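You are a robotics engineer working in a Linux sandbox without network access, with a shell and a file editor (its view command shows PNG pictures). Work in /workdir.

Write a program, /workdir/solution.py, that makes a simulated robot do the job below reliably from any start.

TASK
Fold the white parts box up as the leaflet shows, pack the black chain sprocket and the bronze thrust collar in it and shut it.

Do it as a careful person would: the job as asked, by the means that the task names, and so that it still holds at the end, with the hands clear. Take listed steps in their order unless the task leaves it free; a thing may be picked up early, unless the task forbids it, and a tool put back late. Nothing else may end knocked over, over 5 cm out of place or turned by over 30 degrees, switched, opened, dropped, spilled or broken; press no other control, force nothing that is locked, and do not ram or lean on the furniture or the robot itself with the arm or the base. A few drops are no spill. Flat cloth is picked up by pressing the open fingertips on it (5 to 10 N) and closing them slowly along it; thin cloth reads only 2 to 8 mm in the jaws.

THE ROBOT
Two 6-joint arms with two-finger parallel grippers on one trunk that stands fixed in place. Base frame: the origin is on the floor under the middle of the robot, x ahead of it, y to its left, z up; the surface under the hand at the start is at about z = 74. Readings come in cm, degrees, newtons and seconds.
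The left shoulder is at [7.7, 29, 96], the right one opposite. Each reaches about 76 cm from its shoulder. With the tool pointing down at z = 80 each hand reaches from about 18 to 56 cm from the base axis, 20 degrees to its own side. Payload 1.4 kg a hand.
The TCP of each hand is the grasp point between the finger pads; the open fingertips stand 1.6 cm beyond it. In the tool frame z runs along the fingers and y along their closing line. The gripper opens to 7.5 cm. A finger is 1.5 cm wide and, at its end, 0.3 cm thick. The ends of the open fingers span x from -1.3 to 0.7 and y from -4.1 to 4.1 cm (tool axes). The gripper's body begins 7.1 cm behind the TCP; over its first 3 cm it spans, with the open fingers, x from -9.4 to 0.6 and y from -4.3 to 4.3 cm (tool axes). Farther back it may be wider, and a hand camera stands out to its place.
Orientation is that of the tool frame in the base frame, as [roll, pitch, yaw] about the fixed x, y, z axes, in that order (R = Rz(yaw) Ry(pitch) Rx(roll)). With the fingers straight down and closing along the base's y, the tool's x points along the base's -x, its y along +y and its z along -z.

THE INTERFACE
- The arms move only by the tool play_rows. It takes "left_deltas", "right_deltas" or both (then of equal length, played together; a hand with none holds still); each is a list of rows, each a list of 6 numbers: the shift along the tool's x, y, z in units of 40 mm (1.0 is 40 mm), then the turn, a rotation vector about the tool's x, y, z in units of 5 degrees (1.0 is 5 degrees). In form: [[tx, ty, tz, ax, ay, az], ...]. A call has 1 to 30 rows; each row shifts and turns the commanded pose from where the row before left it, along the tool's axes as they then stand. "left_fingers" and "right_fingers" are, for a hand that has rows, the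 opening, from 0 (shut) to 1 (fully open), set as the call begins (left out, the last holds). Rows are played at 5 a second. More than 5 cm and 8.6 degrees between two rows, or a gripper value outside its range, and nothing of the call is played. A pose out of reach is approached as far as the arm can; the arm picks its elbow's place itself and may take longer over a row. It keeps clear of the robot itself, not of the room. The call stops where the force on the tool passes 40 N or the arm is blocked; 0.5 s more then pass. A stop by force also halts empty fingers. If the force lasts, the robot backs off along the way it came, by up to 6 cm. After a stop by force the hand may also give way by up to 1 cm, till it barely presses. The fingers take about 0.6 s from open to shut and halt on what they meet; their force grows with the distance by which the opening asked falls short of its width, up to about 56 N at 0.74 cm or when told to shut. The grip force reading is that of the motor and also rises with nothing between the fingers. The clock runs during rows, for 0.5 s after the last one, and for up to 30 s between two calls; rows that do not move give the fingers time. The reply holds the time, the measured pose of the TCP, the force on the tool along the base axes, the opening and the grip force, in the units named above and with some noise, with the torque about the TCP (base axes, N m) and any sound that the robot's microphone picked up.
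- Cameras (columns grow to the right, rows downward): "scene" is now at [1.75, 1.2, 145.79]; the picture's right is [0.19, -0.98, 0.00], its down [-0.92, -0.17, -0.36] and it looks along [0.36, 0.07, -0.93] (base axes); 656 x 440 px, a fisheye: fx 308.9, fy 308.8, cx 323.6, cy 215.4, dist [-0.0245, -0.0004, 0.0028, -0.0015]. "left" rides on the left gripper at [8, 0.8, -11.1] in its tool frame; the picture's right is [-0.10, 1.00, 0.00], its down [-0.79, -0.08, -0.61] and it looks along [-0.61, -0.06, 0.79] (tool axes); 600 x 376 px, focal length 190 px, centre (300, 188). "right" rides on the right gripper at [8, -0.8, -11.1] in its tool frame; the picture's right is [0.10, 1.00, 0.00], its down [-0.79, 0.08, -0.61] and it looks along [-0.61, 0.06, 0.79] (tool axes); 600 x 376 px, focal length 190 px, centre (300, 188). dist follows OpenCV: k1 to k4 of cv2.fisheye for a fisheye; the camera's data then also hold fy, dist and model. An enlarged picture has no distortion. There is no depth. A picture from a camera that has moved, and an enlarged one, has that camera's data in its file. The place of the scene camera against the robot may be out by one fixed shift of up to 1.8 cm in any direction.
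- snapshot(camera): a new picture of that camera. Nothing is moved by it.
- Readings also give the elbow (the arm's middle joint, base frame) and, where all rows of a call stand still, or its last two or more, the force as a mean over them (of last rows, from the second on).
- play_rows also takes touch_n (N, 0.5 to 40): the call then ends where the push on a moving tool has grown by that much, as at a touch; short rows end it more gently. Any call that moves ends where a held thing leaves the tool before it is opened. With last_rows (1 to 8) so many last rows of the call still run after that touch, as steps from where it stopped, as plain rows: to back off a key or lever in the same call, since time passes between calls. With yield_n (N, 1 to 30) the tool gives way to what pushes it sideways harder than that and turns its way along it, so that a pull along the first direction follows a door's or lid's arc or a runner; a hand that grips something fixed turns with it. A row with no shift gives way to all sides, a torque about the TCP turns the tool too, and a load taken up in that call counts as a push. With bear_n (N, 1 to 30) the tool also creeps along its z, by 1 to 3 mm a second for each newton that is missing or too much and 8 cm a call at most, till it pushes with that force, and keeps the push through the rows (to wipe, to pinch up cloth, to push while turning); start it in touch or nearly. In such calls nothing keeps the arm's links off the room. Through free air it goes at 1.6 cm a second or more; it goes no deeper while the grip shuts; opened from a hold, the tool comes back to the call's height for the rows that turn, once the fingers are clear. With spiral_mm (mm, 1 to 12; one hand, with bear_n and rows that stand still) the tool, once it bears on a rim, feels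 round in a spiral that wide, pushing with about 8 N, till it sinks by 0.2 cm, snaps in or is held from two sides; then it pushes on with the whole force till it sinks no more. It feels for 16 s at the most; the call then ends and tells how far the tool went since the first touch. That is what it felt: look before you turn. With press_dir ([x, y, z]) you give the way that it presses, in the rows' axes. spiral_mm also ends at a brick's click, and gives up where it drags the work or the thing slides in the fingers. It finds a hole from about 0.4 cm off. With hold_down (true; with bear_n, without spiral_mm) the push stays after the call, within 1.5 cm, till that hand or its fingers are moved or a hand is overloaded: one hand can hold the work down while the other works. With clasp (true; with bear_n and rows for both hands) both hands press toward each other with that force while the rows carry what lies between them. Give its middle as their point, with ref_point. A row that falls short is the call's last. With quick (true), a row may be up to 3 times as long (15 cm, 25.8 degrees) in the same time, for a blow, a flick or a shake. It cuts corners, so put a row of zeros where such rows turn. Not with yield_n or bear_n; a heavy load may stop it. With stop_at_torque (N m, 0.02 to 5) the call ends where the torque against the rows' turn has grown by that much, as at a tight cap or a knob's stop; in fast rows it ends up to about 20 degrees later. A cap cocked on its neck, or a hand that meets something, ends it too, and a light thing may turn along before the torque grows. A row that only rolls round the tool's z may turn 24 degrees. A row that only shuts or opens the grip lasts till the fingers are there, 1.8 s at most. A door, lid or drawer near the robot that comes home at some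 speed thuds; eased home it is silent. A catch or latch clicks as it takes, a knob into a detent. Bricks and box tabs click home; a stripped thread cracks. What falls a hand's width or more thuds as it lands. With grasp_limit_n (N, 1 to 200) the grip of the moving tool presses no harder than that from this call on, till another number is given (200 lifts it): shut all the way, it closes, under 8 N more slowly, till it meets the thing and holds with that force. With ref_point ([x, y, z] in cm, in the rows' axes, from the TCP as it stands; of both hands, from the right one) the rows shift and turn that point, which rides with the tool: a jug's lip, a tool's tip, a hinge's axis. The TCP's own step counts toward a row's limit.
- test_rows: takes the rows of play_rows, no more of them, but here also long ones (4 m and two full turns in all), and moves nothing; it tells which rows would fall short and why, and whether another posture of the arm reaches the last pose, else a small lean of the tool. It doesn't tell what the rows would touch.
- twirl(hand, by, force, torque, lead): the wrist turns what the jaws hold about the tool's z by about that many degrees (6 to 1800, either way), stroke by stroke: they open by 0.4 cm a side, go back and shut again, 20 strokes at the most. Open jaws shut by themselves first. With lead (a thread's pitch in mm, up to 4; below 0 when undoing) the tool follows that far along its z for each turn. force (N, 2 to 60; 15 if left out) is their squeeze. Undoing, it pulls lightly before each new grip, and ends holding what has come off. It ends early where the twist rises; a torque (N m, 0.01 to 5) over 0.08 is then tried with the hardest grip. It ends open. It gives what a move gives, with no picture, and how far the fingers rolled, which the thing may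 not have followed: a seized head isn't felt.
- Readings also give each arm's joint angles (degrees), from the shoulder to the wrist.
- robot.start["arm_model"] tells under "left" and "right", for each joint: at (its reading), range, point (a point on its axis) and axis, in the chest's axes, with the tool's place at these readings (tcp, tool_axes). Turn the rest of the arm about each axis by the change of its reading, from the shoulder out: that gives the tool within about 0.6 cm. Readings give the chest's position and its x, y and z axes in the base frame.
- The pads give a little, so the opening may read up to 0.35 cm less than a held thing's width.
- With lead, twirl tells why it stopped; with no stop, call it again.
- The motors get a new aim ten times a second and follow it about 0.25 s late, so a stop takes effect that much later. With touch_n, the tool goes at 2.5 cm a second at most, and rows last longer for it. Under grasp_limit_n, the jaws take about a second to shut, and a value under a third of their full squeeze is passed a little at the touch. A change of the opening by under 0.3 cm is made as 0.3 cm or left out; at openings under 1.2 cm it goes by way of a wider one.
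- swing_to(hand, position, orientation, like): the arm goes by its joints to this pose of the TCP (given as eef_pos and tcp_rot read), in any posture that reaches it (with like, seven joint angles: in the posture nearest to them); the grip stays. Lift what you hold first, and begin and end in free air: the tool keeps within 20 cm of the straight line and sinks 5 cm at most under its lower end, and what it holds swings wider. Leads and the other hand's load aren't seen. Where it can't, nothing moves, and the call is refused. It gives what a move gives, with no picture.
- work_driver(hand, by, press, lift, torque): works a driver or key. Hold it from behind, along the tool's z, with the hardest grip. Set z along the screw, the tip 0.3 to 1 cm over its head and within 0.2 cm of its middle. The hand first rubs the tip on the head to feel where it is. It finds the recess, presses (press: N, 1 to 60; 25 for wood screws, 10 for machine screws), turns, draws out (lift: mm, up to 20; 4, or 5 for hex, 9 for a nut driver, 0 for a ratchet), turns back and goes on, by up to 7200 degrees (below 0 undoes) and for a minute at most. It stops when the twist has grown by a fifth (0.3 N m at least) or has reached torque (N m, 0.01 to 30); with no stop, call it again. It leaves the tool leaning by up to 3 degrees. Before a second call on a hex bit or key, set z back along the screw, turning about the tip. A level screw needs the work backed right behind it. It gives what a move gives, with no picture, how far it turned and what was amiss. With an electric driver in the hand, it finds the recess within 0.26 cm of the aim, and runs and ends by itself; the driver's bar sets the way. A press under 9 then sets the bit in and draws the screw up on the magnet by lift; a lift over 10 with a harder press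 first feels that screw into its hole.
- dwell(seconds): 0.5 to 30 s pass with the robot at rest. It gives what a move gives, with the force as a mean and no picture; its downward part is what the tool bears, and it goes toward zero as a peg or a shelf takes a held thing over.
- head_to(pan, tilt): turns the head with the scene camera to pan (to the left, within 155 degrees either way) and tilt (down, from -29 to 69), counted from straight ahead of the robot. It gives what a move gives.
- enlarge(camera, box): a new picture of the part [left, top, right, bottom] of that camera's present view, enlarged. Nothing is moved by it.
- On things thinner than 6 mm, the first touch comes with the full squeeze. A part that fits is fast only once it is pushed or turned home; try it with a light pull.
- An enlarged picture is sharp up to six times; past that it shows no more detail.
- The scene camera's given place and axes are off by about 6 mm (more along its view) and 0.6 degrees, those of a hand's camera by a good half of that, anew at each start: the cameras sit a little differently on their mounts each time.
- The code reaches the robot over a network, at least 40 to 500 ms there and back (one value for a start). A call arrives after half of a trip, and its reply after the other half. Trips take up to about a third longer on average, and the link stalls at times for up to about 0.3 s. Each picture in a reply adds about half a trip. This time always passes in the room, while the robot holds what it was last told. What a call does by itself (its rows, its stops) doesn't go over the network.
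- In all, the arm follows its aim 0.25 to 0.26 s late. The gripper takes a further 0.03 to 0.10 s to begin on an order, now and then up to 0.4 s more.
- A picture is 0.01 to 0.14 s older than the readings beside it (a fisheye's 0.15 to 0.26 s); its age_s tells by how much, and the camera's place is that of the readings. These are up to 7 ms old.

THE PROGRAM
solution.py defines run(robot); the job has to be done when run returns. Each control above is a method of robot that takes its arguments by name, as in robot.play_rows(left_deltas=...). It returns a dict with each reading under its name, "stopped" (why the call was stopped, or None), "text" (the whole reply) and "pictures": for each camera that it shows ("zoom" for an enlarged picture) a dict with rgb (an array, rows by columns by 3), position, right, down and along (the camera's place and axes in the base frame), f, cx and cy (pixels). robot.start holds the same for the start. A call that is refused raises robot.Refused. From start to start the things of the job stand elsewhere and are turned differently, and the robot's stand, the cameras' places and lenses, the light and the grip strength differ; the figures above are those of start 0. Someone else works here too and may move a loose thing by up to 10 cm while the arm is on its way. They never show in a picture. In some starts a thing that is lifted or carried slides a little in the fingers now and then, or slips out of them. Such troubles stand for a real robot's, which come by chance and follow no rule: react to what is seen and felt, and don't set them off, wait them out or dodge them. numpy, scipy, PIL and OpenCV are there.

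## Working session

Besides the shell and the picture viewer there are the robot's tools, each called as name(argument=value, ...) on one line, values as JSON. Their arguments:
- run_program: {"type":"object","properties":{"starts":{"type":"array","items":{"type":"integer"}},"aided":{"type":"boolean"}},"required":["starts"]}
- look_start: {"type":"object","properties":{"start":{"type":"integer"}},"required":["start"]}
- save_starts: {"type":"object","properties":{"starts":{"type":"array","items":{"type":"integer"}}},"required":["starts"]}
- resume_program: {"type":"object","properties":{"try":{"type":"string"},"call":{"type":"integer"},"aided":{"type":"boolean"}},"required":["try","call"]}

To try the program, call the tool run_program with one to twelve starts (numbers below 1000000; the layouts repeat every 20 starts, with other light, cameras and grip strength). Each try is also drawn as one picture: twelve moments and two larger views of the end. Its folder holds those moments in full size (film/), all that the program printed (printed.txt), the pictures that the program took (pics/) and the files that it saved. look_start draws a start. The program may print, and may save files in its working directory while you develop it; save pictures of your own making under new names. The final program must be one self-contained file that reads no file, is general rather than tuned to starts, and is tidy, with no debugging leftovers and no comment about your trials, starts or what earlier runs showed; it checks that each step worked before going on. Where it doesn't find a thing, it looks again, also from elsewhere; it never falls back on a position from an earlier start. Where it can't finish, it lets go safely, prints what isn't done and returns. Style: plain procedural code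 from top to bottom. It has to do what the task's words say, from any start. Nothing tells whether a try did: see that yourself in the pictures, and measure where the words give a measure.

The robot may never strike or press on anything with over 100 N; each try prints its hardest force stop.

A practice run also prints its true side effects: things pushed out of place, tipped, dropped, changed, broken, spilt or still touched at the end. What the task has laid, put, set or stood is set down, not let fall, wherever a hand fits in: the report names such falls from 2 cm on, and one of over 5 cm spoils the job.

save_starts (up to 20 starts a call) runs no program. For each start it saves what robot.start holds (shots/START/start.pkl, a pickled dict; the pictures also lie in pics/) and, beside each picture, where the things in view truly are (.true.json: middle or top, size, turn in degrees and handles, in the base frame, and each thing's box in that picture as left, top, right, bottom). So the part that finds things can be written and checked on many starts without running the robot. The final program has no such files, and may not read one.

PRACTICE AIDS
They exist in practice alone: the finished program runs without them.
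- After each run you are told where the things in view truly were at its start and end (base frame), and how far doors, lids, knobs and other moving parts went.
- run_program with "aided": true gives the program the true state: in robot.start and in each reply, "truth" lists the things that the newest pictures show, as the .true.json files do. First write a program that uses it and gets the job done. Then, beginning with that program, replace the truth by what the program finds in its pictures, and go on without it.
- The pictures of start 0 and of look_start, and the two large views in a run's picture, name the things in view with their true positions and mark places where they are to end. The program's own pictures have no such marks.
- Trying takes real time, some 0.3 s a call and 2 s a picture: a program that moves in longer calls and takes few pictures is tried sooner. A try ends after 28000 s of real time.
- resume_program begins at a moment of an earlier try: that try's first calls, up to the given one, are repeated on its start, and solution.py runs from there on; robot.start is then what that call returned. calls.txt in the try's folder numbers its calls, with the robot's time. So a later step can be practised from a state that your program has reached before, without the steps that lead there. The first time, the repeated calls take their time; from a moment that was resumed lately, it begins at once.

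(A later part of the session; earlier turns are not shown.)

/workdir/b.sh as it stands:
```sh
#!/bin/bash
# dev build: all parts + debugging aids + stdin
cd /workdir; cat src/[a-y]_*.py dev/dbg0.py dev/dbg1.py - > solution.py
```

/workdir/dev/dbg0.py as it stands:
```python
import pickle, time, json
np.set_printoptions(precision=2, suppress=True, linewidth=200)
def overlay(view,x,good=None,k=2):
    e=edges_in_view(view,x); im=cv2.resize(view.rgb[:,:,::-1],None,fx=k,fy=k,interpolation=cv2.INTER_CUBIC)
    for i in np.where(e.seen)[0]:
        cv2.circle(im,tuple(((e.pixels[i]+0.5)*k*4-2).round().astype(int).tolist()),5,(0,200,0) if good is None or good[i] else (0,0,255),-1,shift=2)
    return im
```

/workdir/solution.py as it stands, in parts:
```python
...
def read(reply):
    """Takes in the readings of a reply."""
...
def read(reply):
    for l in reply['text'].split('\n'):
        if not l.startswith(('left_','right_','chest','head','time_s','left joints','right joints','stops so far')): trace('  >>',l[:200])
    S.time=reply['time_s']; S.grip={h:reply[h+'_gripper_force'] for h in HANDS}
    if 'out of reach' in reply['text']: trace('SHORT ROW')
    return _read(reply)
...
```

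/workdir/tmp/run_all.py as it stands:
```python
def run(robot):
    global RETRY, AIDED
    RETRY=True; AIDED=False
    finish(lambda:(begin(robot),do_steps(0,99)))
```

```bash
cd /workdir; cut -c1-230 runs/097_start65/trace.txt | head -60
```

```text
  >> taken
est {'front': np.float64(92.7), 'top': np.float64(83.6), 'inner': np.float64(96.0), 'back': np.float64(0.0), 'lid': np.float64(0.0), 'flap': np.float64(56.1), 's-': np.float64(90.6), 'w-': np.float64(93.5), 'e--': np.float64(90.1)
#493 park:3 l [ 0.9 39.1 23.6] d [ 0.1 -0.4  0.7] F [ 1. -1. -1.] op 7.45 g 0  top=81 flap=59 w-=93 e--=90 e-+=87 w+=93 e++=81 B[44.6, 0.7, 74.2],26,0
#494 travel:9 r [-8.  0.  9.] d [-0.   0.3  0.1] F [-5. -3.  0.] op 7.51 g 0  front=90 top=81 inner=98 s-=90 w-=93 e--=90 e-+=87 s+=89 e+-=90 e++=81 B[44.6, 0.7, 74.2],26,0
  look 0 #495 r ok=True 86/0.63 dpose [ 1.9 -2.5] -2.5 {'front': 2.8, 'top': 2.4, 'inner': -2.0, 'e++': -4.0} 0.4s front=90 top=81 inner=98 s-=90 w-=93 e--=90 e-+=87 s+=89 e+-=90 e++=81 B[44.6, 0.7, 74.2],26,0
#496 carry:4 r [-8.   0.   3.2] d [ 0.2 -0.2  0. ] F [0. 0. 2.] op 7.51 g 0  front=90 top=81 inner=98 s-=90 w-=93 e--=90 e-+=87 s+=89 e+-=90 e++=81 B[44.6, 0.7, 74.2],26,0
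#497 carry:5 r [-8.   0.   3.2] d [ 0.3 -0.3 -0. ] F [-1. -1.  4.] op 0.20 g 58  front=90 top=81 inner=98 s-=90 w-=93 e--=90 e-+=87 s+=89 e+-=90 e++=81 B[44.5, 0.6, 74.2],26,0
#498 carry:9 r [-8.   0.   3.2] d [0.1 0.1 0.2] F [-3. -8.  1.] op 0.20 g 58  front=90 top=81 inner=98 s-=90 w-=93 e--=90 e-+=87 s+=89 e+-=90 e++=81 B[36.8, 8.5, 74.4],2,0
#499 carry:10 r [-8.   0.   3.2] d [0.1 0.1 0.2] F [0. 3. 1.] op 4.01 g 0  front=90 top=81 inner=98 s-=90 w-=93 e--=90 e-+=87 s+=89 e+-=90 e++=81 B[36.8, 8.5, 74.2],2,0
== 987 #499 carry [39.5  6.  -0. ] front=90 top=81 inner=98 s-=90 w-=93 e--=90 e-+=87 s+=89 e+-=90 e++=81 B[36.8, 8.5, 74.2],2,0
#500 shift_box:23 r [-8.  0.  9.] d [ 0.1 -0.1 -0.6] F [ 1.  0. -2.] op 4.01 g 0  front=90 top=81 inner=98 s-=90 w-=93 e--=90 e-+=87 s+=89 e+-=90 e++=81 B[36.8, 8.5, 74.2],2,0
  look 1 #501 r ok=True 103/0.77 dpose [ 2.2 -2.1] -2.6 {'front': 2.1, 'top': 2.4, 'inner': -2.0, 'e++': -2.7} 0.2s front=90 top=81 inner=98 s-=90 w-=93 e--=90 e-+=87 s+=89 e+-=90 e++=81 B[36.8, 8.5, 74.2],2,0
#502 park:3 r [-12.  -46.9  23.7] d [0.  0.5 0.2] F [ 4. -1.  1.] op 4.01 g 0  top=81 inner=98 flap=59 s-=90 w-=93 e--=90 e-+=87 s+=89 w+=93 e++=81 B[36.8, 8.5, 74.2],2,0
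#503 travel:9 l [ 6.1 10.5  9.8] d [ 0.3 -0.7  0.1] F [-7.  2.  0.] op 7.45 g 0  front=90 top=81 inner=98 s-=90 w-=93 e-+=87 s+=89 w+=93 e+-=90 e++=81 B[36.8, 8.5, 74.2],2,0
  look 2 #504 l ok=True 114/0.82 dpose [ 2.4 -2.4] -2.7 {'front': 2.9, 'top': 2.4, 'inner': -2.1} 0.1s front=90 top=81 inner=98 s-=90 w-=93 e-+=87 s+=89 w+=93 e+-=90 e++=81 B[36.8, 8.5, 74.2],2,0
#505 travel:6 r [ -6.  -41.7  23.8] d [-0.3  0.4  0. ] F [ 3. -2.  2.] op 4.01 g 0  front=90 top=81 inner=98 s-=90 w-=93 e-+=87 s+=89 w+=93 e+-=90 e++=81 B[36.8, 8.5, 74.2],2,0
#506 travel:9 r [-4.  -8.3  8. ] d [-0.2  0.2 -0.3] F [-2. -0.  2.] op 0.00 g 45  front=90 top=81 inner=98 s-=90 e--=90 e-+=87 s+=89 w+=93 e+-=90 e++=81 B[36.8, 8.5, 74.2],2,0
#507 touch_down:2 r [-4.5 -6.9  7.1] d [0.  0.2 0.1] F [ 1. -0.  2.] op 0.00 g 45  front=90 top=81 inner=98 s-=90 e--=90 e-+=87 s+=89 w+=93 e+-=90 e++=81 B[36.8, 8.5, 74.2],2,0
#508 touch_down:3 r [-4.5 -6.9  6.1] d [-0.1 -0.2 -0.2] F [ 0. -4. 17.] op 0.00 g 45  front=90 top=81 inner=98 s-=90 e--=90 e-+=87 s+=89 w+=93 e+-=91 e++=81 B[36.8, 8.5, 74.1],2,0
#509 turn_ear:7 l [4.6 8.  4.3] d [-0.5  0.1  0.6] F [-6.  2.  0.] op 3.94 g 0  front=90 top=81 inner=98 s-=90 e--=90 e-+=87 s+=89 w+=93 e+-=91 e++=81 B[36.8, 8.5, 74.1],2,0
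#510 turn_ear:8 l [4.6 8.  4.3] d [-0.3  0.1  0.7] F [-7.  2.  2.] op 0.20 g 32  front=90 top=81 inner=98 s-=90 e--=90 e-+=87 s+=89 w+=93 e+-=91 e++=80 B[36.8, 8.5, 74.1],2,0
#511 turn_ear:9 l [6.4 4.  4. ] d [-0.2  0.2  0.6] F [ 6. -1.  2.] op 0.27 g 20  front=90 top=81 inner=98 s-=90 e--=90 e-+=87 s+=89 w+=93 e+-=91 e++=151 B[36.9, 8.5, 74.1],2,0
#512 turn_ear:11 l [6.7 3.9 4. ] d [-0.3  0.2  0.9] F [-8.  4.  2.] op 0.27 g 20  front=90 top=81 inner=98 s-=90 e--=90 e-+=87 s+=89 w+=93 e+-=91 e++=152 B[36.9, 8.5, 74.1],2,0
#513 turn_ear:12 l [4.5 7.4 4.3] d [-0.1  0.1  0.6] F [-7.  3.  1.] op 0.24 g 18  front=90 top=81 inner=98 s-=90 e--=90 e-+=87 s+=89 w+=93 e+-=91 e++=91 B[36.9, 8.5, 74.1],2,0
#514 turn_ear:13 l [4.5 7.4 4.3] d [-0.1  0.1  0.6] F [-6.  2.  1.] op 3.54 g 0  front=90 top=81 inner=98 s-=90 e--=90 e-+=87 s+=89 w+=93 e+-=91 e++=90 B[36.9, 8.5, 74.1],1,0
#515 turn_ear:14 l [4.3 7.4 9.9] d [ 0.5 -0.1 -0.3] F [ 6. -1. -0.] op 3.54 g 0  front=90 top=81 inner=98 s-=90 e--=90 e-+=87 s+=89 w+=93 e+-=91 e++=90 B[36.9, 8.5, 74.1],1,0
#516 release_blank:1 r [-4.5 -6.9  6.6] d [-0.3  0.1 -0.4] F [-0. -0. -3.] op 0.00 g 45  front=90 top=81 inner=98 s-=90 e--=90 e-+=87 s+=89 w+=93 e+-=90 e++=90 B[36.9, 8.6, 74.1],1,0
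#517 release_blank:2 r [-4.  -8.3  8. ] d [-0.1  0.1 -0.3] F [-0.  1. -3.] op 0.00 g 44  front=90 top=81 inner=98 s-=90 e--=90 e-+=87 s+=89 w+=93 e+-=90 e++=90 B[36.9, 8.6, 74.2],1,0
#518 park:3 r [ -6.  -41.7  23.8] d [-0.2  0.4  0.1] F [-1.  1. -2.] op 0.00 g 45  front=90 top=81 inner=98 s-=90 e--=90 e-+=87 s+=89 w+=93 e+-=90 e++=90 B[36.9, 8.6, 74.2],1,0
#519 travel:9 l [ 6.1 10.5  9.8] d [ 0.5 -0.2 -0.2] F [ 4. -1. -1.] op 7.51 g 0  front=90 top=81 inner=98 s-=90 w-=93 e-+=87 s+=89 w+=93 e+-=90 e++=90 B[36.9, 8.6, 74.2],1,0
  look 3 #520 l ok=True 116/0.81 dpose [ 2.4 -2.1] -2.4 {'front': 3.8, 'top': 2.4, 'inner': -2.1} 0.4s front=90 top=81 inner=98 s-=90 w-=93 e-+=87 s+=89 w+=93 e+-=90 e++=90 B[36.9, 8.6, 74.2],1,0
== 1038 #520 fold_ear  front=90 top=81 inner=98 s-=90 w-=93 e-+=87 s+=89 w+=93 e+-=90 e++=90 B[36.9, 8.6, 74.2],1,0
#521 travel:9 l [-7.9 -0.1  9. ] d [-0.  -0.2 -0. ] F [ 4. -3. -0.] op 7.51 g 0  front=90 top=81 inner=98 s-=90 w-=93 e--=90 e-+=87 s+=89 e+-=90 e++=90 B[36.9, 8.6, 74.2],1,0
  look 4 #522 l ok=True 95/0.66 dpose [ 2.4 -2. ] -2.4 {'front': 2.2, 'top': 2.4, 'inner': -2.1} 0.2s front=90 top=81 inner=98 s-=90 w-=93 e--=90 e-+=87 s+=89 e+-=90 e++=90 B[36.9, 8.6, 74.2],1,0
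#523 carry:4 l [-7.9 -0.1  3.2] d [ 0.  -0.4  0.1] F [-0. -1.  2.] op 7.51 g 0  front=90 top=81 inner=98 s-=90 w-=93 e--=90 e-+=87 s+=89 e+-=90 e++=90 B[36.9, 8.6, 74.2],1,0
#524 carry:5 l [-7.9 -0.1  3.2] d [ 0.1 -0.3  0. ] F [-1. -1.  6.] op 0.20 g 59  front=90 top=81 inner=98 s-=90 w-=93 e--=90 e-+=87 s+=89 e+-=90 e++=90 B[36.6, 8.5, 74.2],1,0
#525 carry:9 l [-8.  -0.1  3.2] d [0.4 0.1 0.2] F [-5.  4. -0.] op 0.20 g 58  front=90 top=81 inner=98 s-=90 w-=93 e--=90 e-+=87 s+=89 e+-=90 e++=90 B[37.4, 5.4, 74.3],2,0
#526 carry:10 l [-8.  -0.1  3.2] d [0.4 0.2 0.2] F [-2.  3.  0.] op 4.01 g 0  front=90 top=81 inner=98 s-=90 w-=93 e--=90 e-+=87 s+=89 e+-=90 e++=90 B[37.3, 5.5, 74.2],2,0
== 1049 #526 carry [39.5  3.  -0. ] front=90 top=81 inner=98 s-=90 w-=93 e--=90 e-+=87 s+=89 e+-=90 e++=90 B[37.3, 5.5, 74.2],2,0
#527 shift_box:23 l [-8.  -0.1  9. ] d [ 0.4  0.1 -0. ] F [ 1.  0. -3.] op 4.01 g 0  front=90 top=81 inner=98 s-=90 w-=93 e--=90 e-+=87 s+=89 e+-=90 e++=90 B[37.3, 5.5, 74.2],2,0
  look 5 #528 l ok=True 83/0.67 dpose [ 2.5 -2.5] -2.2 {'front': 2.8, 'top': 2.4, 'inner': -2.1} 0.2s front=90 top=81 inner=98 s-=90 w-=93 e--=90 e-+=87 s+=89 e+-=90 e++=90 B[37.3, 5.5, 74.2],2,0
#529 park:3 l [-8.9 36.5 23.6] d [ 0.  -0.3  0.4] F [4. 0. 1.] op 4.01 g 0  front=90 top=81 inner=98 flap=59 w-=93 e--=90 e-+=87 w+=93 e+-=90 e++=90 B[37.3, 5.5, 74.2],2,0
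#531 travel:9 r [-0.  0. 10.] d [0.2 0.7 0.2] F [-5. -7. -1.] op 7.48 g 0  front=90 top=81 inner=98 s-=90 e--=90 e-+=87 s+=89 w+=93 e+-=90 e++=90 B[37.3, 5.5, 74.2],2,0
  look 6 #532 r ok=True 56/0.68 dpose [ 2.3 -2.4] -2.7 {'front': 2.7, 'top': 2.4, 'inner': -2.1} 0.2s front=90 top=81 inner=98 s-=90 e--=90 e-+=87 s+=89 w+=93 e+-=90 e++=90 B[37.3, 5.5, 74.2],2,0
#534 travel:9 r [ 10.2 -24.    8. ] d [ 0.2 -0.6 -0.8] F [10.  3. -1.] op 7.48 g 0  front=90 top=81 inner=98 flap=59 s-=90 w-=93 e--=90 s+=89 w+=93 e+-=90 e++=90 B[37.3, 5.5, 74.2],2,0
#536 take:12 r [ 10.4 -24.3   5.5] d [ 0.4 -0.2  0.4] F [-0. -1.  2.] op 7.48 g 0  tip [ 50.1 -21.7  79.8] est [[49.7, -21.3], [29.5, -28.0]] bla[49.0, -18.5, 74.8]t0 bro[28.8, -26.3, 74.8]t0
#538 take:12 r [ 10.4 -24.3   2.5] d [ 0.4 -0.1  0.3] F [0. 0. 2.] op 7.48 g 0  tip [ 50.1 -21.6  76.7] est [[49.7, -21.3], [29.5, -28.0]] bla[49.0, -18.5, 74.8]t0 bro[28.8, -26.3, 74.8]t0
#539 steer:2 r [ 10.4 -24.3   1. ] d [ 0.3 -0.2  0.3] F [1. 0. 2.] op 7.48 g 0  tip [ 50.  -21.6  75.1] est [[49.7, -21.3], [29.5, -28.0]] bla[49.0, -18.5, 74.8]t0 bro[28.8, -26.3, 74.8]t0
#540 steer:6 r [ 10.2 -24.1   0.8] d [0.2 0.3 0.1] F [6. 2. 0.] op 7.48 g 0  tip [ 49.8 -20.9  74.9] est [[49.7, -21.3], [29.5, -28.0]] bla[49.0, -18.5, 74.8]t0 bro[28.8, -26.3, 74.8]t0
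#541 take:16 r [ 10.2 -24.1   0.8] d [0.2 0.3 0. ] F [7. 1. 0.] op 2.75 g 16  tip [ 49.8 -20.9  74.9] est [[49.7, -21.3], [29.5, -28.0]] bla[48.9, -18.3, 74.8]t0 bro[28.8, -26.3, 74.8]t0
#542 take:18 r [ 10.2 -24.1   0.8] d [ 0.2  0.2 -0. ] F [ 1. -0.  1.] op 3.54 g 0  tip [ 49.7 -21.   74.8] est [[49.7, -21.3], [29.5, -28.0]] bla[48.9, -18.3, 74.8]t0 bro[28.8, -26.3, 74.8]t0
#543 take:21 r [ 10.2 -24.1   0.3] d [0.3 0.3 0.3] F [-3. -2.  6.] op 3.54 g 0  tip [ 49.8 -20.9  74.5] est [[49.7, -21.3], [29.5, -28.0]] bla[48.9, -18.3, 74.8]t0 bro[28.8, -26.3, 74.8]t0
#544 take:23 r [ 10.2 -24.1   0.3] d [0.3 0.3 0.3] F [-4. -2.  8.] op 2.75 g 16  tip [ 49.8 -20.9  74.5] est [[49.7, -21.3], [29.5, -28.0]] bla[48.9, -18.2, 74.8]t0 bro[28.8, -26.3, 74.8]t0
#545 take:23 r [ 10.2 -24.1   0.3] d [0.3 0.3 0.3] F [-5. -2.  8.] op 2.72 g 44  tip [ 49.8 -20.9  74.5] est [[49.7, -21.3], [29.5, -28.0]] bla[48.9, -18.2, 74.8]t0 bro[28.8, -26.3, 74.8]t0
#546 convey:4 r [ 10.2 -24.1   2. ] d [-0.1  0.2 -0.5] F [-2. -0. -4.] op 2.72 g 45  tip [ 49.4 -20.9  75.6] est [[49.7, -21.3], [29.5, -28.0]] bla[48.7, -18.2, 75.7]t1 bro[28.8, -26.3, 74.8]t0
#547 convey:4 r [ 10.4 -24.3   7.8] d [ 0.1 -0.5 -0.8] F [ 1.  1. -3.] op 2.72 g 44  tip [ 49.8 -21.9  81.1] est [[49.7, -21.3], [29.5, -28.0]] bla[49.0, -18.9, 81.2]t1 bro[28.8, -26.3, 74.8]t0
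#548 convey:4 r [-2.9 -0.3  7.8] d [-0.3  0.4 -0.1] F [-5. -7. -1.] op 2.72 g 44  tip [36.5  3.1 81.7] est [[49.7, -21.3], [29.5, -28.0]] bla[34.1, 5.1, 81.8]t1 bro[28.8, -26.3, 74.8]t0
#549 convey:4 r [-2.9 -0.3  2.5] d [-0.1  0.5 -0. ] F [-1.  1.  1.] op 2.72 g 44  tip [36.6  3.3 76.4] est [[49.7, -21.3], [29.5, -28.0]] bla[34.2, 5.1, 76.5]t1 bro[28.8, -26.3, 74.8]t0
#550 steer:2 r [-2.9 -0.3  2.1] d [-0.1  0.6  0.1] F [-0.  0.  1.] op 2.72 g 45  tip [36.6  3.4 76.1] est [[49.7, -21.3], [29.5, -28.0]] bla[34.3, 5.2, 76.2]t1 bro[28.8, -26.3, 74.8]t0
#551 steer:6 r [-2.8 -0.7  2.1] d [ 0.3 -0.3 -0.6] F [ 4.  4. -1.] op 2.72 g 44  tip [37.2  2.1 75.5] est [[49.7, -21.3], [29.5, -28.0]] bla[34.8, 3.9, 75.5]t2 bro[28.8, -26.3, 74.8]t0
```

View /workdir/runs/097_start65/film.png

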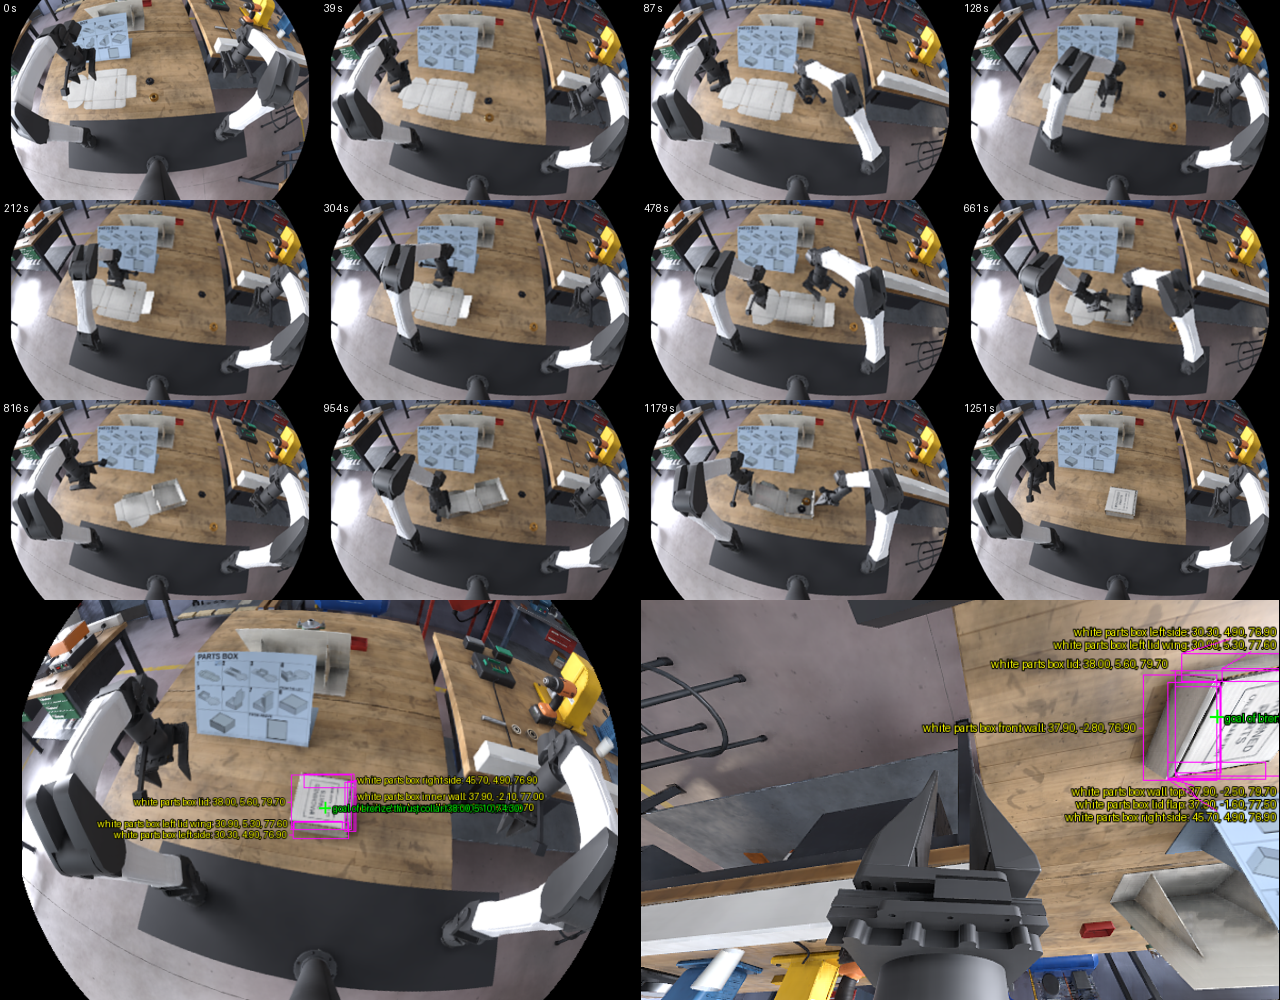

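```bash
cd /workdir; rm -rf src_098; cp -r src src_098; ./b.sh < tmp/run_all.py; python3 -c "import ast;ast.parse(open('solution.py').read())"
```

```text
(no output)
```

run_program(starts=[62,64,57,59,39,100,101,103,106,107,108,109], aided=true)

```text
start 62: the program ran to its end; ended at 1307 s after 641 calls; force stops 0; side effects: none; picture: runs/098_start62/film.png
truly, at the start (base frame, cm): white parts box middle [40.1, 18.2, 74.1], turned 12.0 degrees; black chain sprocket middle [61.0, -10.1, 74.8], turned -148.0 degrees; white parts box inside top [40.0, 18.3, 74.3], turned 12.0 degrees; bronze thrust collar middle [41.4, -17.6, 74.8], turned 171.0 degrees; white parts box left side middle [29.9, 16.0, 74.1], turned to -0.0 degrees (shut 90.0, open 0.0); white parts box left back ear middle [27.8, 26.1, 74.1], turned to 0.0 degrees (shut 90.0, open 0.0); white parts box left front ear middle [32.0, 6.0, 74.1], turned to -0.0 degrees (shut 90.0, open 0.0); white parts box back wall middle [37.9, 28.4, 74.1], turned to -0.0 degrees (shut 90.0, open 0.0); white parts box front wall middle [42.2, 8.0, 74.1], turned to -0.0 degrees (shut 90.0, open 0.0); white parts box inner wall middle [43.5, 2.0, 74.1], turned to -0.0 degrees (shut 90.0, open 0.0); white parts box wall top middle [42.9, 4.9, 74.1], turned to -0.0 degrees (shut 90.0, open 0.0); white parts box left lid wing middle [26.7, 36.4, 74.1], turned to 0.0 degrees (shut 90.0, open 0.0); white parts box right side middle [50.3, 20.3, 74.1], turned to -0.0 degrees (shut 90.0, open 0.0); white parts box lid middle [35.9, 38.1, 74.1], turned to 0.0 degrees (shut 90.0, open 0.0); white parts box right back ear middle [48.1, 30.4, 74.1], turned to 0.0 degrees (shut 90.0, open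 0.0); white parts box right front ear middle [52.4, 10.3, 74.1], turned to -0.0 degrees (shut 90.0, open 0.0)
truly, at the end (base frame, cm): white parts box middle [37.0, 2.2, 74.1], turned -8.0 degrees; black chain sprocket middle [34.3, 2.1, 75.1], turned -96.0 degrees; white parts box inside top [37.0, 2.4, 74.3], turned -8.0 degrees; bronze thrust collar middle [39.5, -1.2, 75.1], turned -177.0 degrees; white parts box left back ear middle [33.4, 10.1, 76.8], turned to 89.5 degrees (shut 90.0, open 0.0); white parts box back wall middle [38.1, 9.9, 76.9], turned to 87.9 degrees (shut 90.0, open 0.0); white parts box wall top middle [36.0, -5.1, 79.7], turned to 85.9 degrees (shut 90.0, open 0.0); white parts box front wall middle [35.9, -5.4, 76.9], turned to 89.5 degrees (shut 90.0, open 0.0); white parts box left lid wing middle [30.1, 3.7, 77.2], turned to 93.0 degrees (shut 90.0, open 0.0); white parts box inner wall middle [36.0, -4.7, 77.0], turned to 93.4 degrees (shut 90.0, open 0.0); white parts box left side middle [29.5, 3.3, 76.9], turned to 91.2 degrees (shut 90.0, open 0.0); white parts box lid middle [37.1, 2.9, 79.3], turned to 94.8 degrees (shut 90.0, open 0.0); white parts box lid flap middle [36.1, -4.2, 76.7], turned to 85.0 degrees (shut 90.0, open 0.0)
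truly, parts that move: white parts box left side turns from 90 (shut) to 0 (open) degrees: -0 at the start, -0 to 127.6 on the way, 91.2 at the end; white parts box left back ear turns from 90 (shut) to 0 (open) degrees: 0 at the start, 0 to 150.1 on the way, 89.5 at the end; white parts box left front ear turns from 90 (shut) to 0 (open) degrees: -0 at the start, -0 to 146.1 on the way, 89.6 at the end; white parts box back wall turns from 90 (shut) to 0 (open) degrees: -0 at the start, -3.2 to 90.5 on the way, 87.9 at the end; white parts box front wall turns from 90 (shut) to 0 (open) degrees: -0 at the start, -0.1 to 90.5 on the way, 89.5 at the end; white parts box inner wall turns from 90 (shut) to 0 (open) degrees: -0 at the start, -0 to 125.6 on the way, 93.4 at the end; white parts box wall top turns from 90 (shut) to 0 (open) degrees: -0 at the start, -0.3 to 87.5 on the way, 85.9 at the end; white parts box left lid wing turns from 90 (shut) to 0 (open) degrees: 0 at the start, 0 to 157.8 on the way, 93 at the end
the right hand stopped short: stopped in row 7 (right hand): the held thing left the tool; the commanded pose is now the measured one; trying again
the part isn't in the fingers; trying again
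the lid isn't seen over the box; trying again
1307 #641 end front=90 top=86 inner=93 back=88 lid=95 flap=85 s-=91 w-=93 e-+=90 w+=93 B[37.0, 2.2, 74.1],-8,0
real 1538

start 64: the program ran to its end; ended at 1257 s after 618 calls; force stops 2, the hardest at 40 N; side effects: none; picture: runs/098_start64/film.png
truly, at the start (base frame, cm): white parts box middle [31.2, 20.7, 74.1], turned -15.0 degrees; black chain sprocket middle [46.9, -11.2, 74.8], turned -50.0 degrees; white parts box inside top [31.3, 20.9, 74.3], turned -15.0 degrees; bronze thrust collar middle [56.2, 1.5, 74.8], turned -129.0 degrees; white parts box front wall middle [28.6, 10.7, 74.1], turned to -0.0 degrees (shut 90.0, open 0.0); white parts box left side middle [21.2, 23.4, 74.1], turned to -0.0 degrees (shut 90.0, open 0.0); white parts box wall top middle [27.8, 7.7, 74.1], turned to -0.0 degrees (shut 90.0, open 0.0); white parts box left front ear middle [18.6, 13.5, 74.1], turned to -0.0 degrees (shut 90.0, open 0.0); white parts box right side middle [41.3, 18.1, 74.1], turned to -0.0 degrees (shut 90.0, open 0.0); white parts box inner wall middle [27.0, 4.7, 74.1], turned to -0.0 degrees (shut 90.0, open 0.0); white parts box back wall middle [33.9, 30.8, 74.1], turned to -0.0 degrees (shut 90.0, open 0.0); white parts box right front ear middle [38.7, 8.2, 74.1], turned to -0.0 degrees (shut 90.0, open 0.0); white parts box left back ear middle [23.8, 33.3, 74.1], turned to 0.0 degrees (shut 90.0, open 0.0); white parts box right back ear middle [43.9, 28.0, 74.1], turned to 0.0 degrees (shut 90.0, open 0.0); white parts box lid middle [36.4, 40.4, 74.1], turned to 0.0 degrees (shut 90.0, open 0.0); white parts box left lid wing middle [27.5, 43.1, 74.1], turned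 to 0.0 degrees (shut 90.0, open 0.0)
truly, at the end (base frame, cm): white parts box middle [38.1, 4.4, 74.1], turned -9.0 degrees; black chain sprocket middle [35.3, 4.2, 75.1], turned -12.0 degrees; white parts box inside top [38.1, 4.6, 74.3], turned -9.0 degrees; bronze thrust collar middle [40.7, 0.8, 75.1], turned -78.0 degrees; white parts box left back ear middle [34.6, 12.4, 76.8], turned to 89.5 degrees (shut 90.0, open 0.0); white parts box back wall middle [39.2, 12.1, 76.9], turned to 87.8 degrees (shut 90.0, open 0.0); white parts box right back ear middle [43.9, 10.9, 76.9], turned to 89.5 degrees (shut 90.0, open 0.0); white parts box left lid wing middle [31.1, 5.9, 77.3], turned to 91.2 degrees (shut 90.0, open 0.0); white parts box left side middle [30.5, 5.6, 76.9], turned to 91.1 degrees (shut 90.0, open 0.0); white parts box lid middle [38.2, 5.1, 79.4], turned to 94.1 degrees (shut 90.0, open 0.0); box leaflet middle [63.2, 42.4, 87.3], turned -89.0 degrees; white parts box wall top middle [36.9, -2.9, 79.7], turned to 80.3 degrees (shut 90.0, open 0.0); white parts box front wall middle [36.9, -3.2, 76.9], turned to 89.6 degrees (shut 90.0, open 0.0); white parts box inner wall middle [37.0, -2.5, 77.0], turned to 98.9 degrees (shut 90.0, open 0.0); white parts box lid flap middle [37.1, -2.0, 76.9], turned to 85.7 degrees (shut 90.0, open 0.0); white parts box right lid wing middle [45.1, 3.8, 77.3], turned to 92.9 degrees (shut 90.0, open 0.0)
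truly, parts that move: white parts box front wall turns from 90 (shut) to 0 (open) degrees: -0 at the start, -0.1 to 90.6 on the way, 89.6 at the end; white parts box left side turns from 90 (shut) to 0 (open) degrees: -0 at the start, -0 to 128.6 on the way, 91.1 at the end; white parts box wall top turns from 90 (shut) to 0 (open) degrees: -0 at the start, -0.3 to 81.1 on the way, 80.3 at the end; white parts box left front ear turns from 90 (shut) to 0 (open) degrees: -0 at the start, -0 to 146.7 on the way, 89.6 at the end; white parts box right side turns from 90 (shut) to 0 (open) degrees: -0 at the start, -0 to 132.6 on the way, 89.6 at the end; white parts box inner wall turns from 90 (shut) to 0 (open) degrees: -0 at the start, -0 to 126.5 on the way, 98.9 at the end; white parts box back wall turns from 90 (shut) to 0 (open) degrees: -0 at the start, -2.9 to 90.5 on the way, 87.8 at the end; white parts box right front ear turns from 90 (shut) to 0 (open) degrees: -0 at the start, -0 to 145.6 on the way, 89.6 at the end
1257 #618 end front=90 top=80 inner=99 back=88 lid=94 flap=86 s-=91 w-=91 e-+=90 w+=93 e++=90 B[38.1, 4.4, 74.1],-9,0
real 1505

start 57: the program ran to its end; ended at 1334 s after 650 calls; force stops 0; side effects: none; picture: runs/098_start57/film.png
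truly, at the start (base frame, cm): white parts box middle [30.8, 15.1, 74.1], turned -18.0 degrees; black chain sprocket middle [26.0, -8.8, 74.8], turned 90.0 degrees; white parts box inside top [30.8, 15.2, 74.3], turned -18.0 degrees; bronze thrust collar middle [57.7, -8.2, 74.8], turned 108.0 degrees; white parts box back wall middle [33.9, 25.0, 74.1], turned to -0.0 degrees (shut 90.0, open 0.0); white parts box left back ear middle [23.9, 28.0, 74.1], turned to 0.0 degrees (shut 90.0, open 0.0); white parts box right back ear middle [43.8, 21.7, 74.1], turned to 0.0 degrees (shut 90.0, open 0.0); white parts box lid middle [36.9, 34.5, 74.1], turned to 0.0 degrees (shut 90.0, open 0.0); white parts box left side middle [20.8, 18.2, 74.1], turned to -0.0 degrees (shut 90.0, open 0.0); white parts box right side middle [40.7, 11.9, 74.1], turned to -0.0 degrees (shut 90.0, open 0.0); white parts box left lid wing middle [28.1, 37.6, 74.1], turned to 0.0 degrees (shut 90.0, open 0.0); white parts box right lid wing middle [45.8, 32.0, 74.1], turned to 0.0 degrees (shut 90.0, open 0.0); white parts box front wall middle [27.6, 5.1, 74.1], turned to -0.0 degrees (shut 90.0, open 0.0); white parts box left front ear middle [17.7, 8.4, 74.1], turned to -0.0 degrees (shut 90.0, open 0.0); white parts box right front ear middle [37.6, 2.2, 74.1], turned to -0.0 degrees (shut 90.0, open 0.0); white parts box wall top middle [26.7, 2.2, 74.1], turned to -0.0 degrees (shut 90.0, open 0.0)
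truly, at the end (base frame, cm): white parts box middle [41.1, 0.7, 74.1], turned -11.0 degrees; black chain sprocket middle [38.5, 0.7, 75.1], turned 117.0 degrees; white parts box inside top [41.1, 0.9, 74.3], turned -11.0 degrees; bronze thrust collar middle [43.9, -2.5, 75.1], turned 158.0 degrees; white parts box left back ear middle [37.8, 8.9, 76.9], turned to 89.5 degrees (shut 90.0, open 0.0); white parts box wall top middle [39.6, -6.5, 79.7], turned to 79.7 degrees (shut 90.0, open 0.0); white parts box front wall middle [39.6, -6.8, 76.9], turned to 89.6 degrees (shut 90.0, open 0.0); white parts box back wall middle [42.6, 8.4, 76.9], turned to 87.7 degrees (shut 90.0, open 0.0); white parts box inner wall middle [39.7, -6.1, 77.1], turned to 99.4 degrees (shut 90.0, open 0.0); white parts box lid flap middle [39.8, -5.7, 77.1], turned to 86.5 degrees (shut 90.0, open 0.0); white parts box left lid wing middle [34.0, 2.6, 77.4], turned to 88.9 degrees (shut 90.0, open 0.0); white parts box left side middle [33.5, 2.2, 76.9], turned to 89.4 degrees (shut 90.0, open 0.0); white parts box right back ear middle [47.1, 7.0, 76.9], turned to 89.5 degrees (shut 90.0, open 0.0); white parts box lid middle [41.2, 1.4, 79.5], turned to 93.3 degrees (shut 90.0, open 0.0)
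truly, parts that move: white parts box back wall turns from 90 (shut) to 0 (open) degrees: -0 at the start, -1.2 to 90.5 on the way, 87.7 at the end; white parts box left back ear turns from 90 (shut) to 0 (open) degrees: 0 at the start, 0 to 150.9 on the way, 89.5 at the end; white parts box right back ear turns from 90 (shut) to 0 (open) degrees: 0 at the start, 0 to 151.1 on the way, 89.5 at the end; white parts box lid turns from 90 (shut) to 0 (open) degrees: 0 at the start, -0.3 to 93.3 on the way, 93.3 at the end; white parts box left side turns from 90 (shut) to 0 (open) degrees: -0 at the start, -0 to 130.3 on the way, 89.4 at the end; white parts box right side turns from 90 (shut) to 0 (open) degrees: -0 at the start, -0 to 132.2 on the way, 89.4 at the end; white parts box left lid wing turns from 90 (shut) to 0 (open) degrees: 0 at the start, 0 to 152.3 on the way, 88.9 at the end; white parts box right lid wing turns from 90 (shut) to 0 (open) degrees: 0 at the start, 0 to 153.6 on the way, 89.5 at the end
the part isn't in the fingers; trying again
the right hand stopped short: stopped in row 4 (right hand): the held thing left the tool; the commanded pose is now the measured one; trying again
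1333 #650 end front=90 top=80 inner=99 back=88 lid=93 flap=86 s-=89 w-=89 e-+=90 e++=90 B[41.1, 0.7, 74.1],-11,0
real 1552

start 59: the program ran to its end; ended at 1118 s after 591 calls; force stops 0; side effects: none; picture: runs/098_start59/film.png
truly, at the start (base frame, cm): white parts box middle [33.8, 5.4, 74.1], turned -4.0 degrees; black chain sprocket middle [60.6, -13.6, 74.8], turned 154.0 degrees; white parts box inside top [33.8, 5.5, 74.3], turned -4.0 degrees; bronze thrust collar middle [48.9, -15.0, 74.8], turned 38.0 degrees; white parts box inner wall middle [32.6, -11.2, 74.1], turned to -0.0 degrees (shut 90.0, open 0.0); white parts box wall top middle [32.8, -8.1, 74.1], turned to -0.0 degrees (shut 90.0, open 0.0); white parts box front wall middle [33.1, -5.0, 74.1], turned to -0.0 degrees (shut 90.0, open 0.0); white parts box right front ear middle [43.5, -5.6, 74.1], turned to -0.0 degrees (shut 90.0, open 0.0); white parts box left side middle [23.4, 6.1, 74.1], turned to -0.0 degrees (shut 90.0, open 0.0); white parts box left front ear middle [22.7, -4.1, 74.1], turned to -0.0 degrees (shut 90.0, open 0.0); white parts box left back ear middle [24.2, 16.3, 74.1], turned to 0.0 degrees (shut 90.0, open 0.0); white parts box back wall middle [34.6, 15.8, 74.1], turned to -0.0 degrees (shut 90.0, open 0.0); white parts box left lid wing middle [26.0, 26.6, 74.1], turned to 0.0 degrees (shut 90.0, open 0.0); white parts box right side middle [44.2, 4.6, 74.1], turned to -0.0 degrees (shut 90.0, open 0.0); white parts box lid middle [35.3, 25.6, 74.1], turned to 0.0 degrees (shut 90.0, open 0.0); white parts box right back ear middle [44.9, 14.8, 74.1], turned to 0.0 degrees (shut 90.0, open 0.0)
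truly, at the end (base frame, cm): white parts box middle [37.3, 1.0, 74.1], turned -5.0 degrees; black chain sprocket middle [34.3, 0.8, 75.1], turned -136.0 degrees; white parts box inside top [37.3, 1.2, 74.3], turned -5.0 degrees; bronze thrust collar middle [40.0, -2.3, 75.1], turned 105.0 degrees; white parts box left back ear middle [33.2, 8.7, 76.9], turned to 89.5 degrees (shut 90.0, open 0.0); white parts box back wall middle [37.9, 8.7, 76.9], turned to 87.8 degrees (shut 90.0, open 0.0); white parts box wall top middle [36.7, -6.3, 79.7], turned to 87.4 degrees (shut 90.0, open 0.0); white parts box front wall middle [36.6, -6.7, 76.9], turned to 89.5 degrees (shut 90.0, open 0.0); white parts box inner wall middle [36.7, -5.9, 77.0], turned to 91.9 degrees (shut 90.0, open 0.0); white parts box right back ear middle [42.6, 7.9, 76.9], turned to 89.5 degrees (shut 90.0, open 0.0); white parts box lid flap middle [36.7, -5.5, 77.0], turned to 86.2 degrees (shut 90.0, open 0.0); white parts box left lid wing middle [30.2, 2.0, 77.4], turned to 91.7 degrees (shut 90.0, open 0.0); white parts box lid middle [37.3, 1.7, 79.5], turned to 93.6 degrees (shut 90.0, open 0.0); white parts box left side middle [29.7, 1.6, 76.9], turned to 90.5 degrees (shut 90.0, open 0.0)
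truly, parts that move: white parts box inner wall turns from 90 (shut) to 0 (open) degrees: -0 at the start, -0 to 125.8 on the way, 91.9 at the end; white parts box wall top turns from 90 (shut) to 0 (open) degrees: -0 at the start, -0.5 to 88.9 on the way, 87.4 at the end; white parts box front wall turns from 90 (shut) to 0 (open) degrees: -0 at the start, -0.2 to 90.5 on the way, 89.5 at the end; white parts box right front ear turns from 90 (shut) to 0 (open) degrees: -0 at the start, -0 to 146.5 on the way, 89.6 at the end; white parts box left side turns from 90 (shut) to 0 (open) degrees: -0 at the start, -0 to 130 on the way, 90.5 at the end; white parts box left front ear turns from 90 (shut) to 0 (open) degrees: -0 at the start, -0 to 145.9 on the way, 89.6 at the end; white parts box left back ear turns from 90 (shut) to 0 (open) degrees: 0 at the start, 0 to 150.2 on the way, 89.5 at the end; white parts box back wall turns from 90 (shut) to 0 (open) degrees: -0 at the start, -3.3 to 90.5 on the way, 87.8 at the end
1118 #591 end front=90 top=87 inner=92 back=88 lid=94 flap=86 s-=90 w-=92 e-+=90 e++=90 B[37.3, 1.0, 74.1],-5,0
real 1366

start 39: the program ran to its end; ended at 1448 s after 745 calls; force stops 3, the hardest at 40 N; side effects: none; picture: runs/098_start39/film.png
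truly, at the start (base frame, cm): white parts box middle [33.8, 5.4, 74.1], turned -4.0 degrees; black chain sprocket middle [60.6, -13.6, 74.8], turned 154.0 degrees; white parts box inside top [33.8, 5.5, 74.3], turned -4.0 degrees; bronze thrust collar middle [48.9, -15.0, 74.8], turned 38.0 degrees; white parts box left side middle [23.4, 6.1, 74.1], turned to -0.0 degrees (shut 90.0, open 0.0); white parts box back wall middle [34.6, 15.8, 74.1], turned to -0.0 degrees (shut 90.0, open 0.0); white parts box left back ear middle [24.2, 16.3, 74.1], turned to 0.0 degrees (shut 90.0, open 0.0); white parts box front wall middle [33.1, -5.0, 74.1], turned to -0.0 degrees (shut 90.0, open 0.0); white parts box right side middle [44.2, 4.6, 74.1], turned to -0.0 degrees (shut 90.0, open 0.0); white parts box left front ear middle [22.7, -4.1, 74.1], turned to -0.0 degrees (shut 90.0, open 0.0); white parts box wall top middle [32.8, -8.1, 74.1], turned to -0.0 degrees (shut 90.0, open 0.0); white parts box right back ear middle [44.9, 14.8, 74.1], turned to 0.0 degrees (shut 90.0, open 0.0); white parts box right front ear middle [43.5, -5.6, 74.1], turned to -0.0 degrees (shut 90.0, open 0.0); white parts box inner wall middle [32.6, -11.2, 74.1], turned to -0.0 degrees (shut 90.0, open 0.0); white parts box lid middle [35.3, 25.6, 74.1], turned to 0.0 degrees (shut 90.0, open 0.0); white parts box left lid wing middle [26.0, 26.6, 74.1], turned to 0.0 degrees (shut 90.0, open 0.0)
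truly, at the end (base frame, cm): white parts box middle [37.7, 3.5, 74.1], turned -3.0 degrees; black chain sprocket middle [35.0, 3.2, 75.1], turned -135.0 degrees; white parts box inside top [37.7, 3.6, 74.3], turned -3.0 degrees; bronze thrust collar middle [40.9, 0.5, 75.1], turned 115.0 degrees; white parts box left back ear middle [33.4, 11.1, 76.9], turned to 89.5 degrees (shut 90.0, open 0.0); white parts box back wall middle [38.1, 11.2, 76.9], turned to 87.9 degrees (shut 90.0, open 0.0); white parts box right back ear middle [42.8, 10.5, 76.9], turned to 89.5 degrees (shut 90.0, open 0.0); white parts box left lid wing middle [30.5, 4.3, 77.2], turned to 89.9 degrees (shut 90.0, open 0.0); white parts box wall top middle [37.3, -3.9, 79.7], turned to 88.8 degrees (shut 90.0, open 0.0); white parts box lid middle [37.8, 4.2, 79.3], turned to 94.8 degrees (shut 90.0, open 0.0); white parts box left side middle [30.1, 3.9, 76.9], turned to 89.7 degrees (shut 90.0, open 0.0); white parts box front wall middle [37.3, -4.2, 76.9], turned to 89.5 degrees (shut 90.0, open 0.0); white parts box inner wall middle [37.3, -3.5, 76.9], turned to 90.5 degrees (shut 90.0, open 0.0); white parts box lid flap middle [37.4, -3.0, 76.7], turned to 85.0 degrees (shut 90.0, open 0.0); white parts box right lid wing middle [44.7, 3.6, 77.2], turned to 95.7 degrees (shut 90.0, open 0.0); white parts box right side middle [45.3, 3.0, 76.9], turned to 90.2 degrees (shut 90.0, open 0.0)
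truly, parts that move: white parts box left side turns from 90 (shut) to 0 (open) degrees: -0 at the start, -0 to 131.6 on the way, 89.7 at the end; white parts box back wall turns from 90 (shut) to 0 (open) degrees: -0 at the start, -2.8 to 90.5 on the way, 87.9 at the end; white parts box left back ear turns from 90 (shut) to 0 (open) degrees: 0 at the start, 0 to 150.8 on the way, 89.5 at the end; white parts box front wall turns from 90 (shut) to 0 (open) degrees: -0 at the start, -0.1 to 90.5 on the way, 89.5 at the end; white parts box right side turns from 90 (shut) to 0 (open) degrees: -0 at the start, -0 to 135 on the way, 90.2 at the end; white parts box left front ear turns from 90 (shut) to 0 (open) degrees: -0 at the start, -0 to 145.8 on the way, 89.6 at the end; white parts box wall top turns from 90 (shut) to 0 (open) degrees: -0 at the start, -0.4 to 90.4 on the way, 88.8 at the end; white parts box right back ear turns from 90 (shut) to 0 (open) degrees: 0 at the start, -1.3 to 150.1 on the way, 89.5 at the end
the part isn't in the fingers; trying again
1448 #745 end front=90 top=89 inner=90 back=88 lid=95 flap=85 s-=90 w-=90 e-+=90 s+=90 w+=96 e++=90 B[37.7, 3.5, 74.1],-3,0
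real 1669

start 100: the program ran to its end; ended at 1180 s after 583 calls; force stops 0; side effects: none; picture: runs/098_start100/film.png
truly, at the start (base frame, cm): white parts box middle [39.0, 14.9, 74.1], turned 6.0 degrees; black chain sprocket middle [40.5, -20.7, 74.8], turned -58.0 degrees; white parts box inside top [39.0, 15.1, 74.3], turned 6.0 degrees; bronze thrust collar middle [61.5, -8.5, 74.8], turned -108.0 degrees; white parts box left side middle [28.7, 13.7, 74.1], turned to -0.0 degrees (shut 90.0, open 0.0); white parts box left front ear middle [29.8, 3.6, 74.1], turned to -0.0 degrees (shut 90.0, open 0.0); white parts box left back ear middle [27.6, 23.9, 74.1], turned to 0.0 degrees (shut 90.0, open 0.0); white parts box front wall middle [40.2, 4.5, 74.1], turned to -0.0 degrees (shut 90.0, open 0.0); white parts box wall top middle [40.5, 1.5, 74.1], turned to -0.0 degrees (shut 90.0, open 0.0); white parts box back wall middle [37.9, 25.3, 74.1], turned to -0.0 degrees (shut 90.0, open 0.0); white parts box inner wall middle [40.9, -1.6, 74.1], turned to -0.0 degrees (shut 90.0, open 0.0); white parts box right side middle [49.4, 16.1, 74.1], turned to -0.0 degrees (shut 90.0, open 0.0); white parts box right front ear middle [50.5, 5.9, 74.1], turned to -0.0 degrees (shut 90.0, open 0.0); white parts box left lid wing middle [27.5, 34.4, 74.1], turned to 0.0 degrees (shut 90.0, open 0.0); white parts box right back ear middle [48.2, 26.3, 74.1], turned to 0.0 degrees (shut 90.0, open 0.0); white parts box lid middle [36.8, 35.1, 74.1], turned to 0.0 degrees (shut 90.0, open 0.0)
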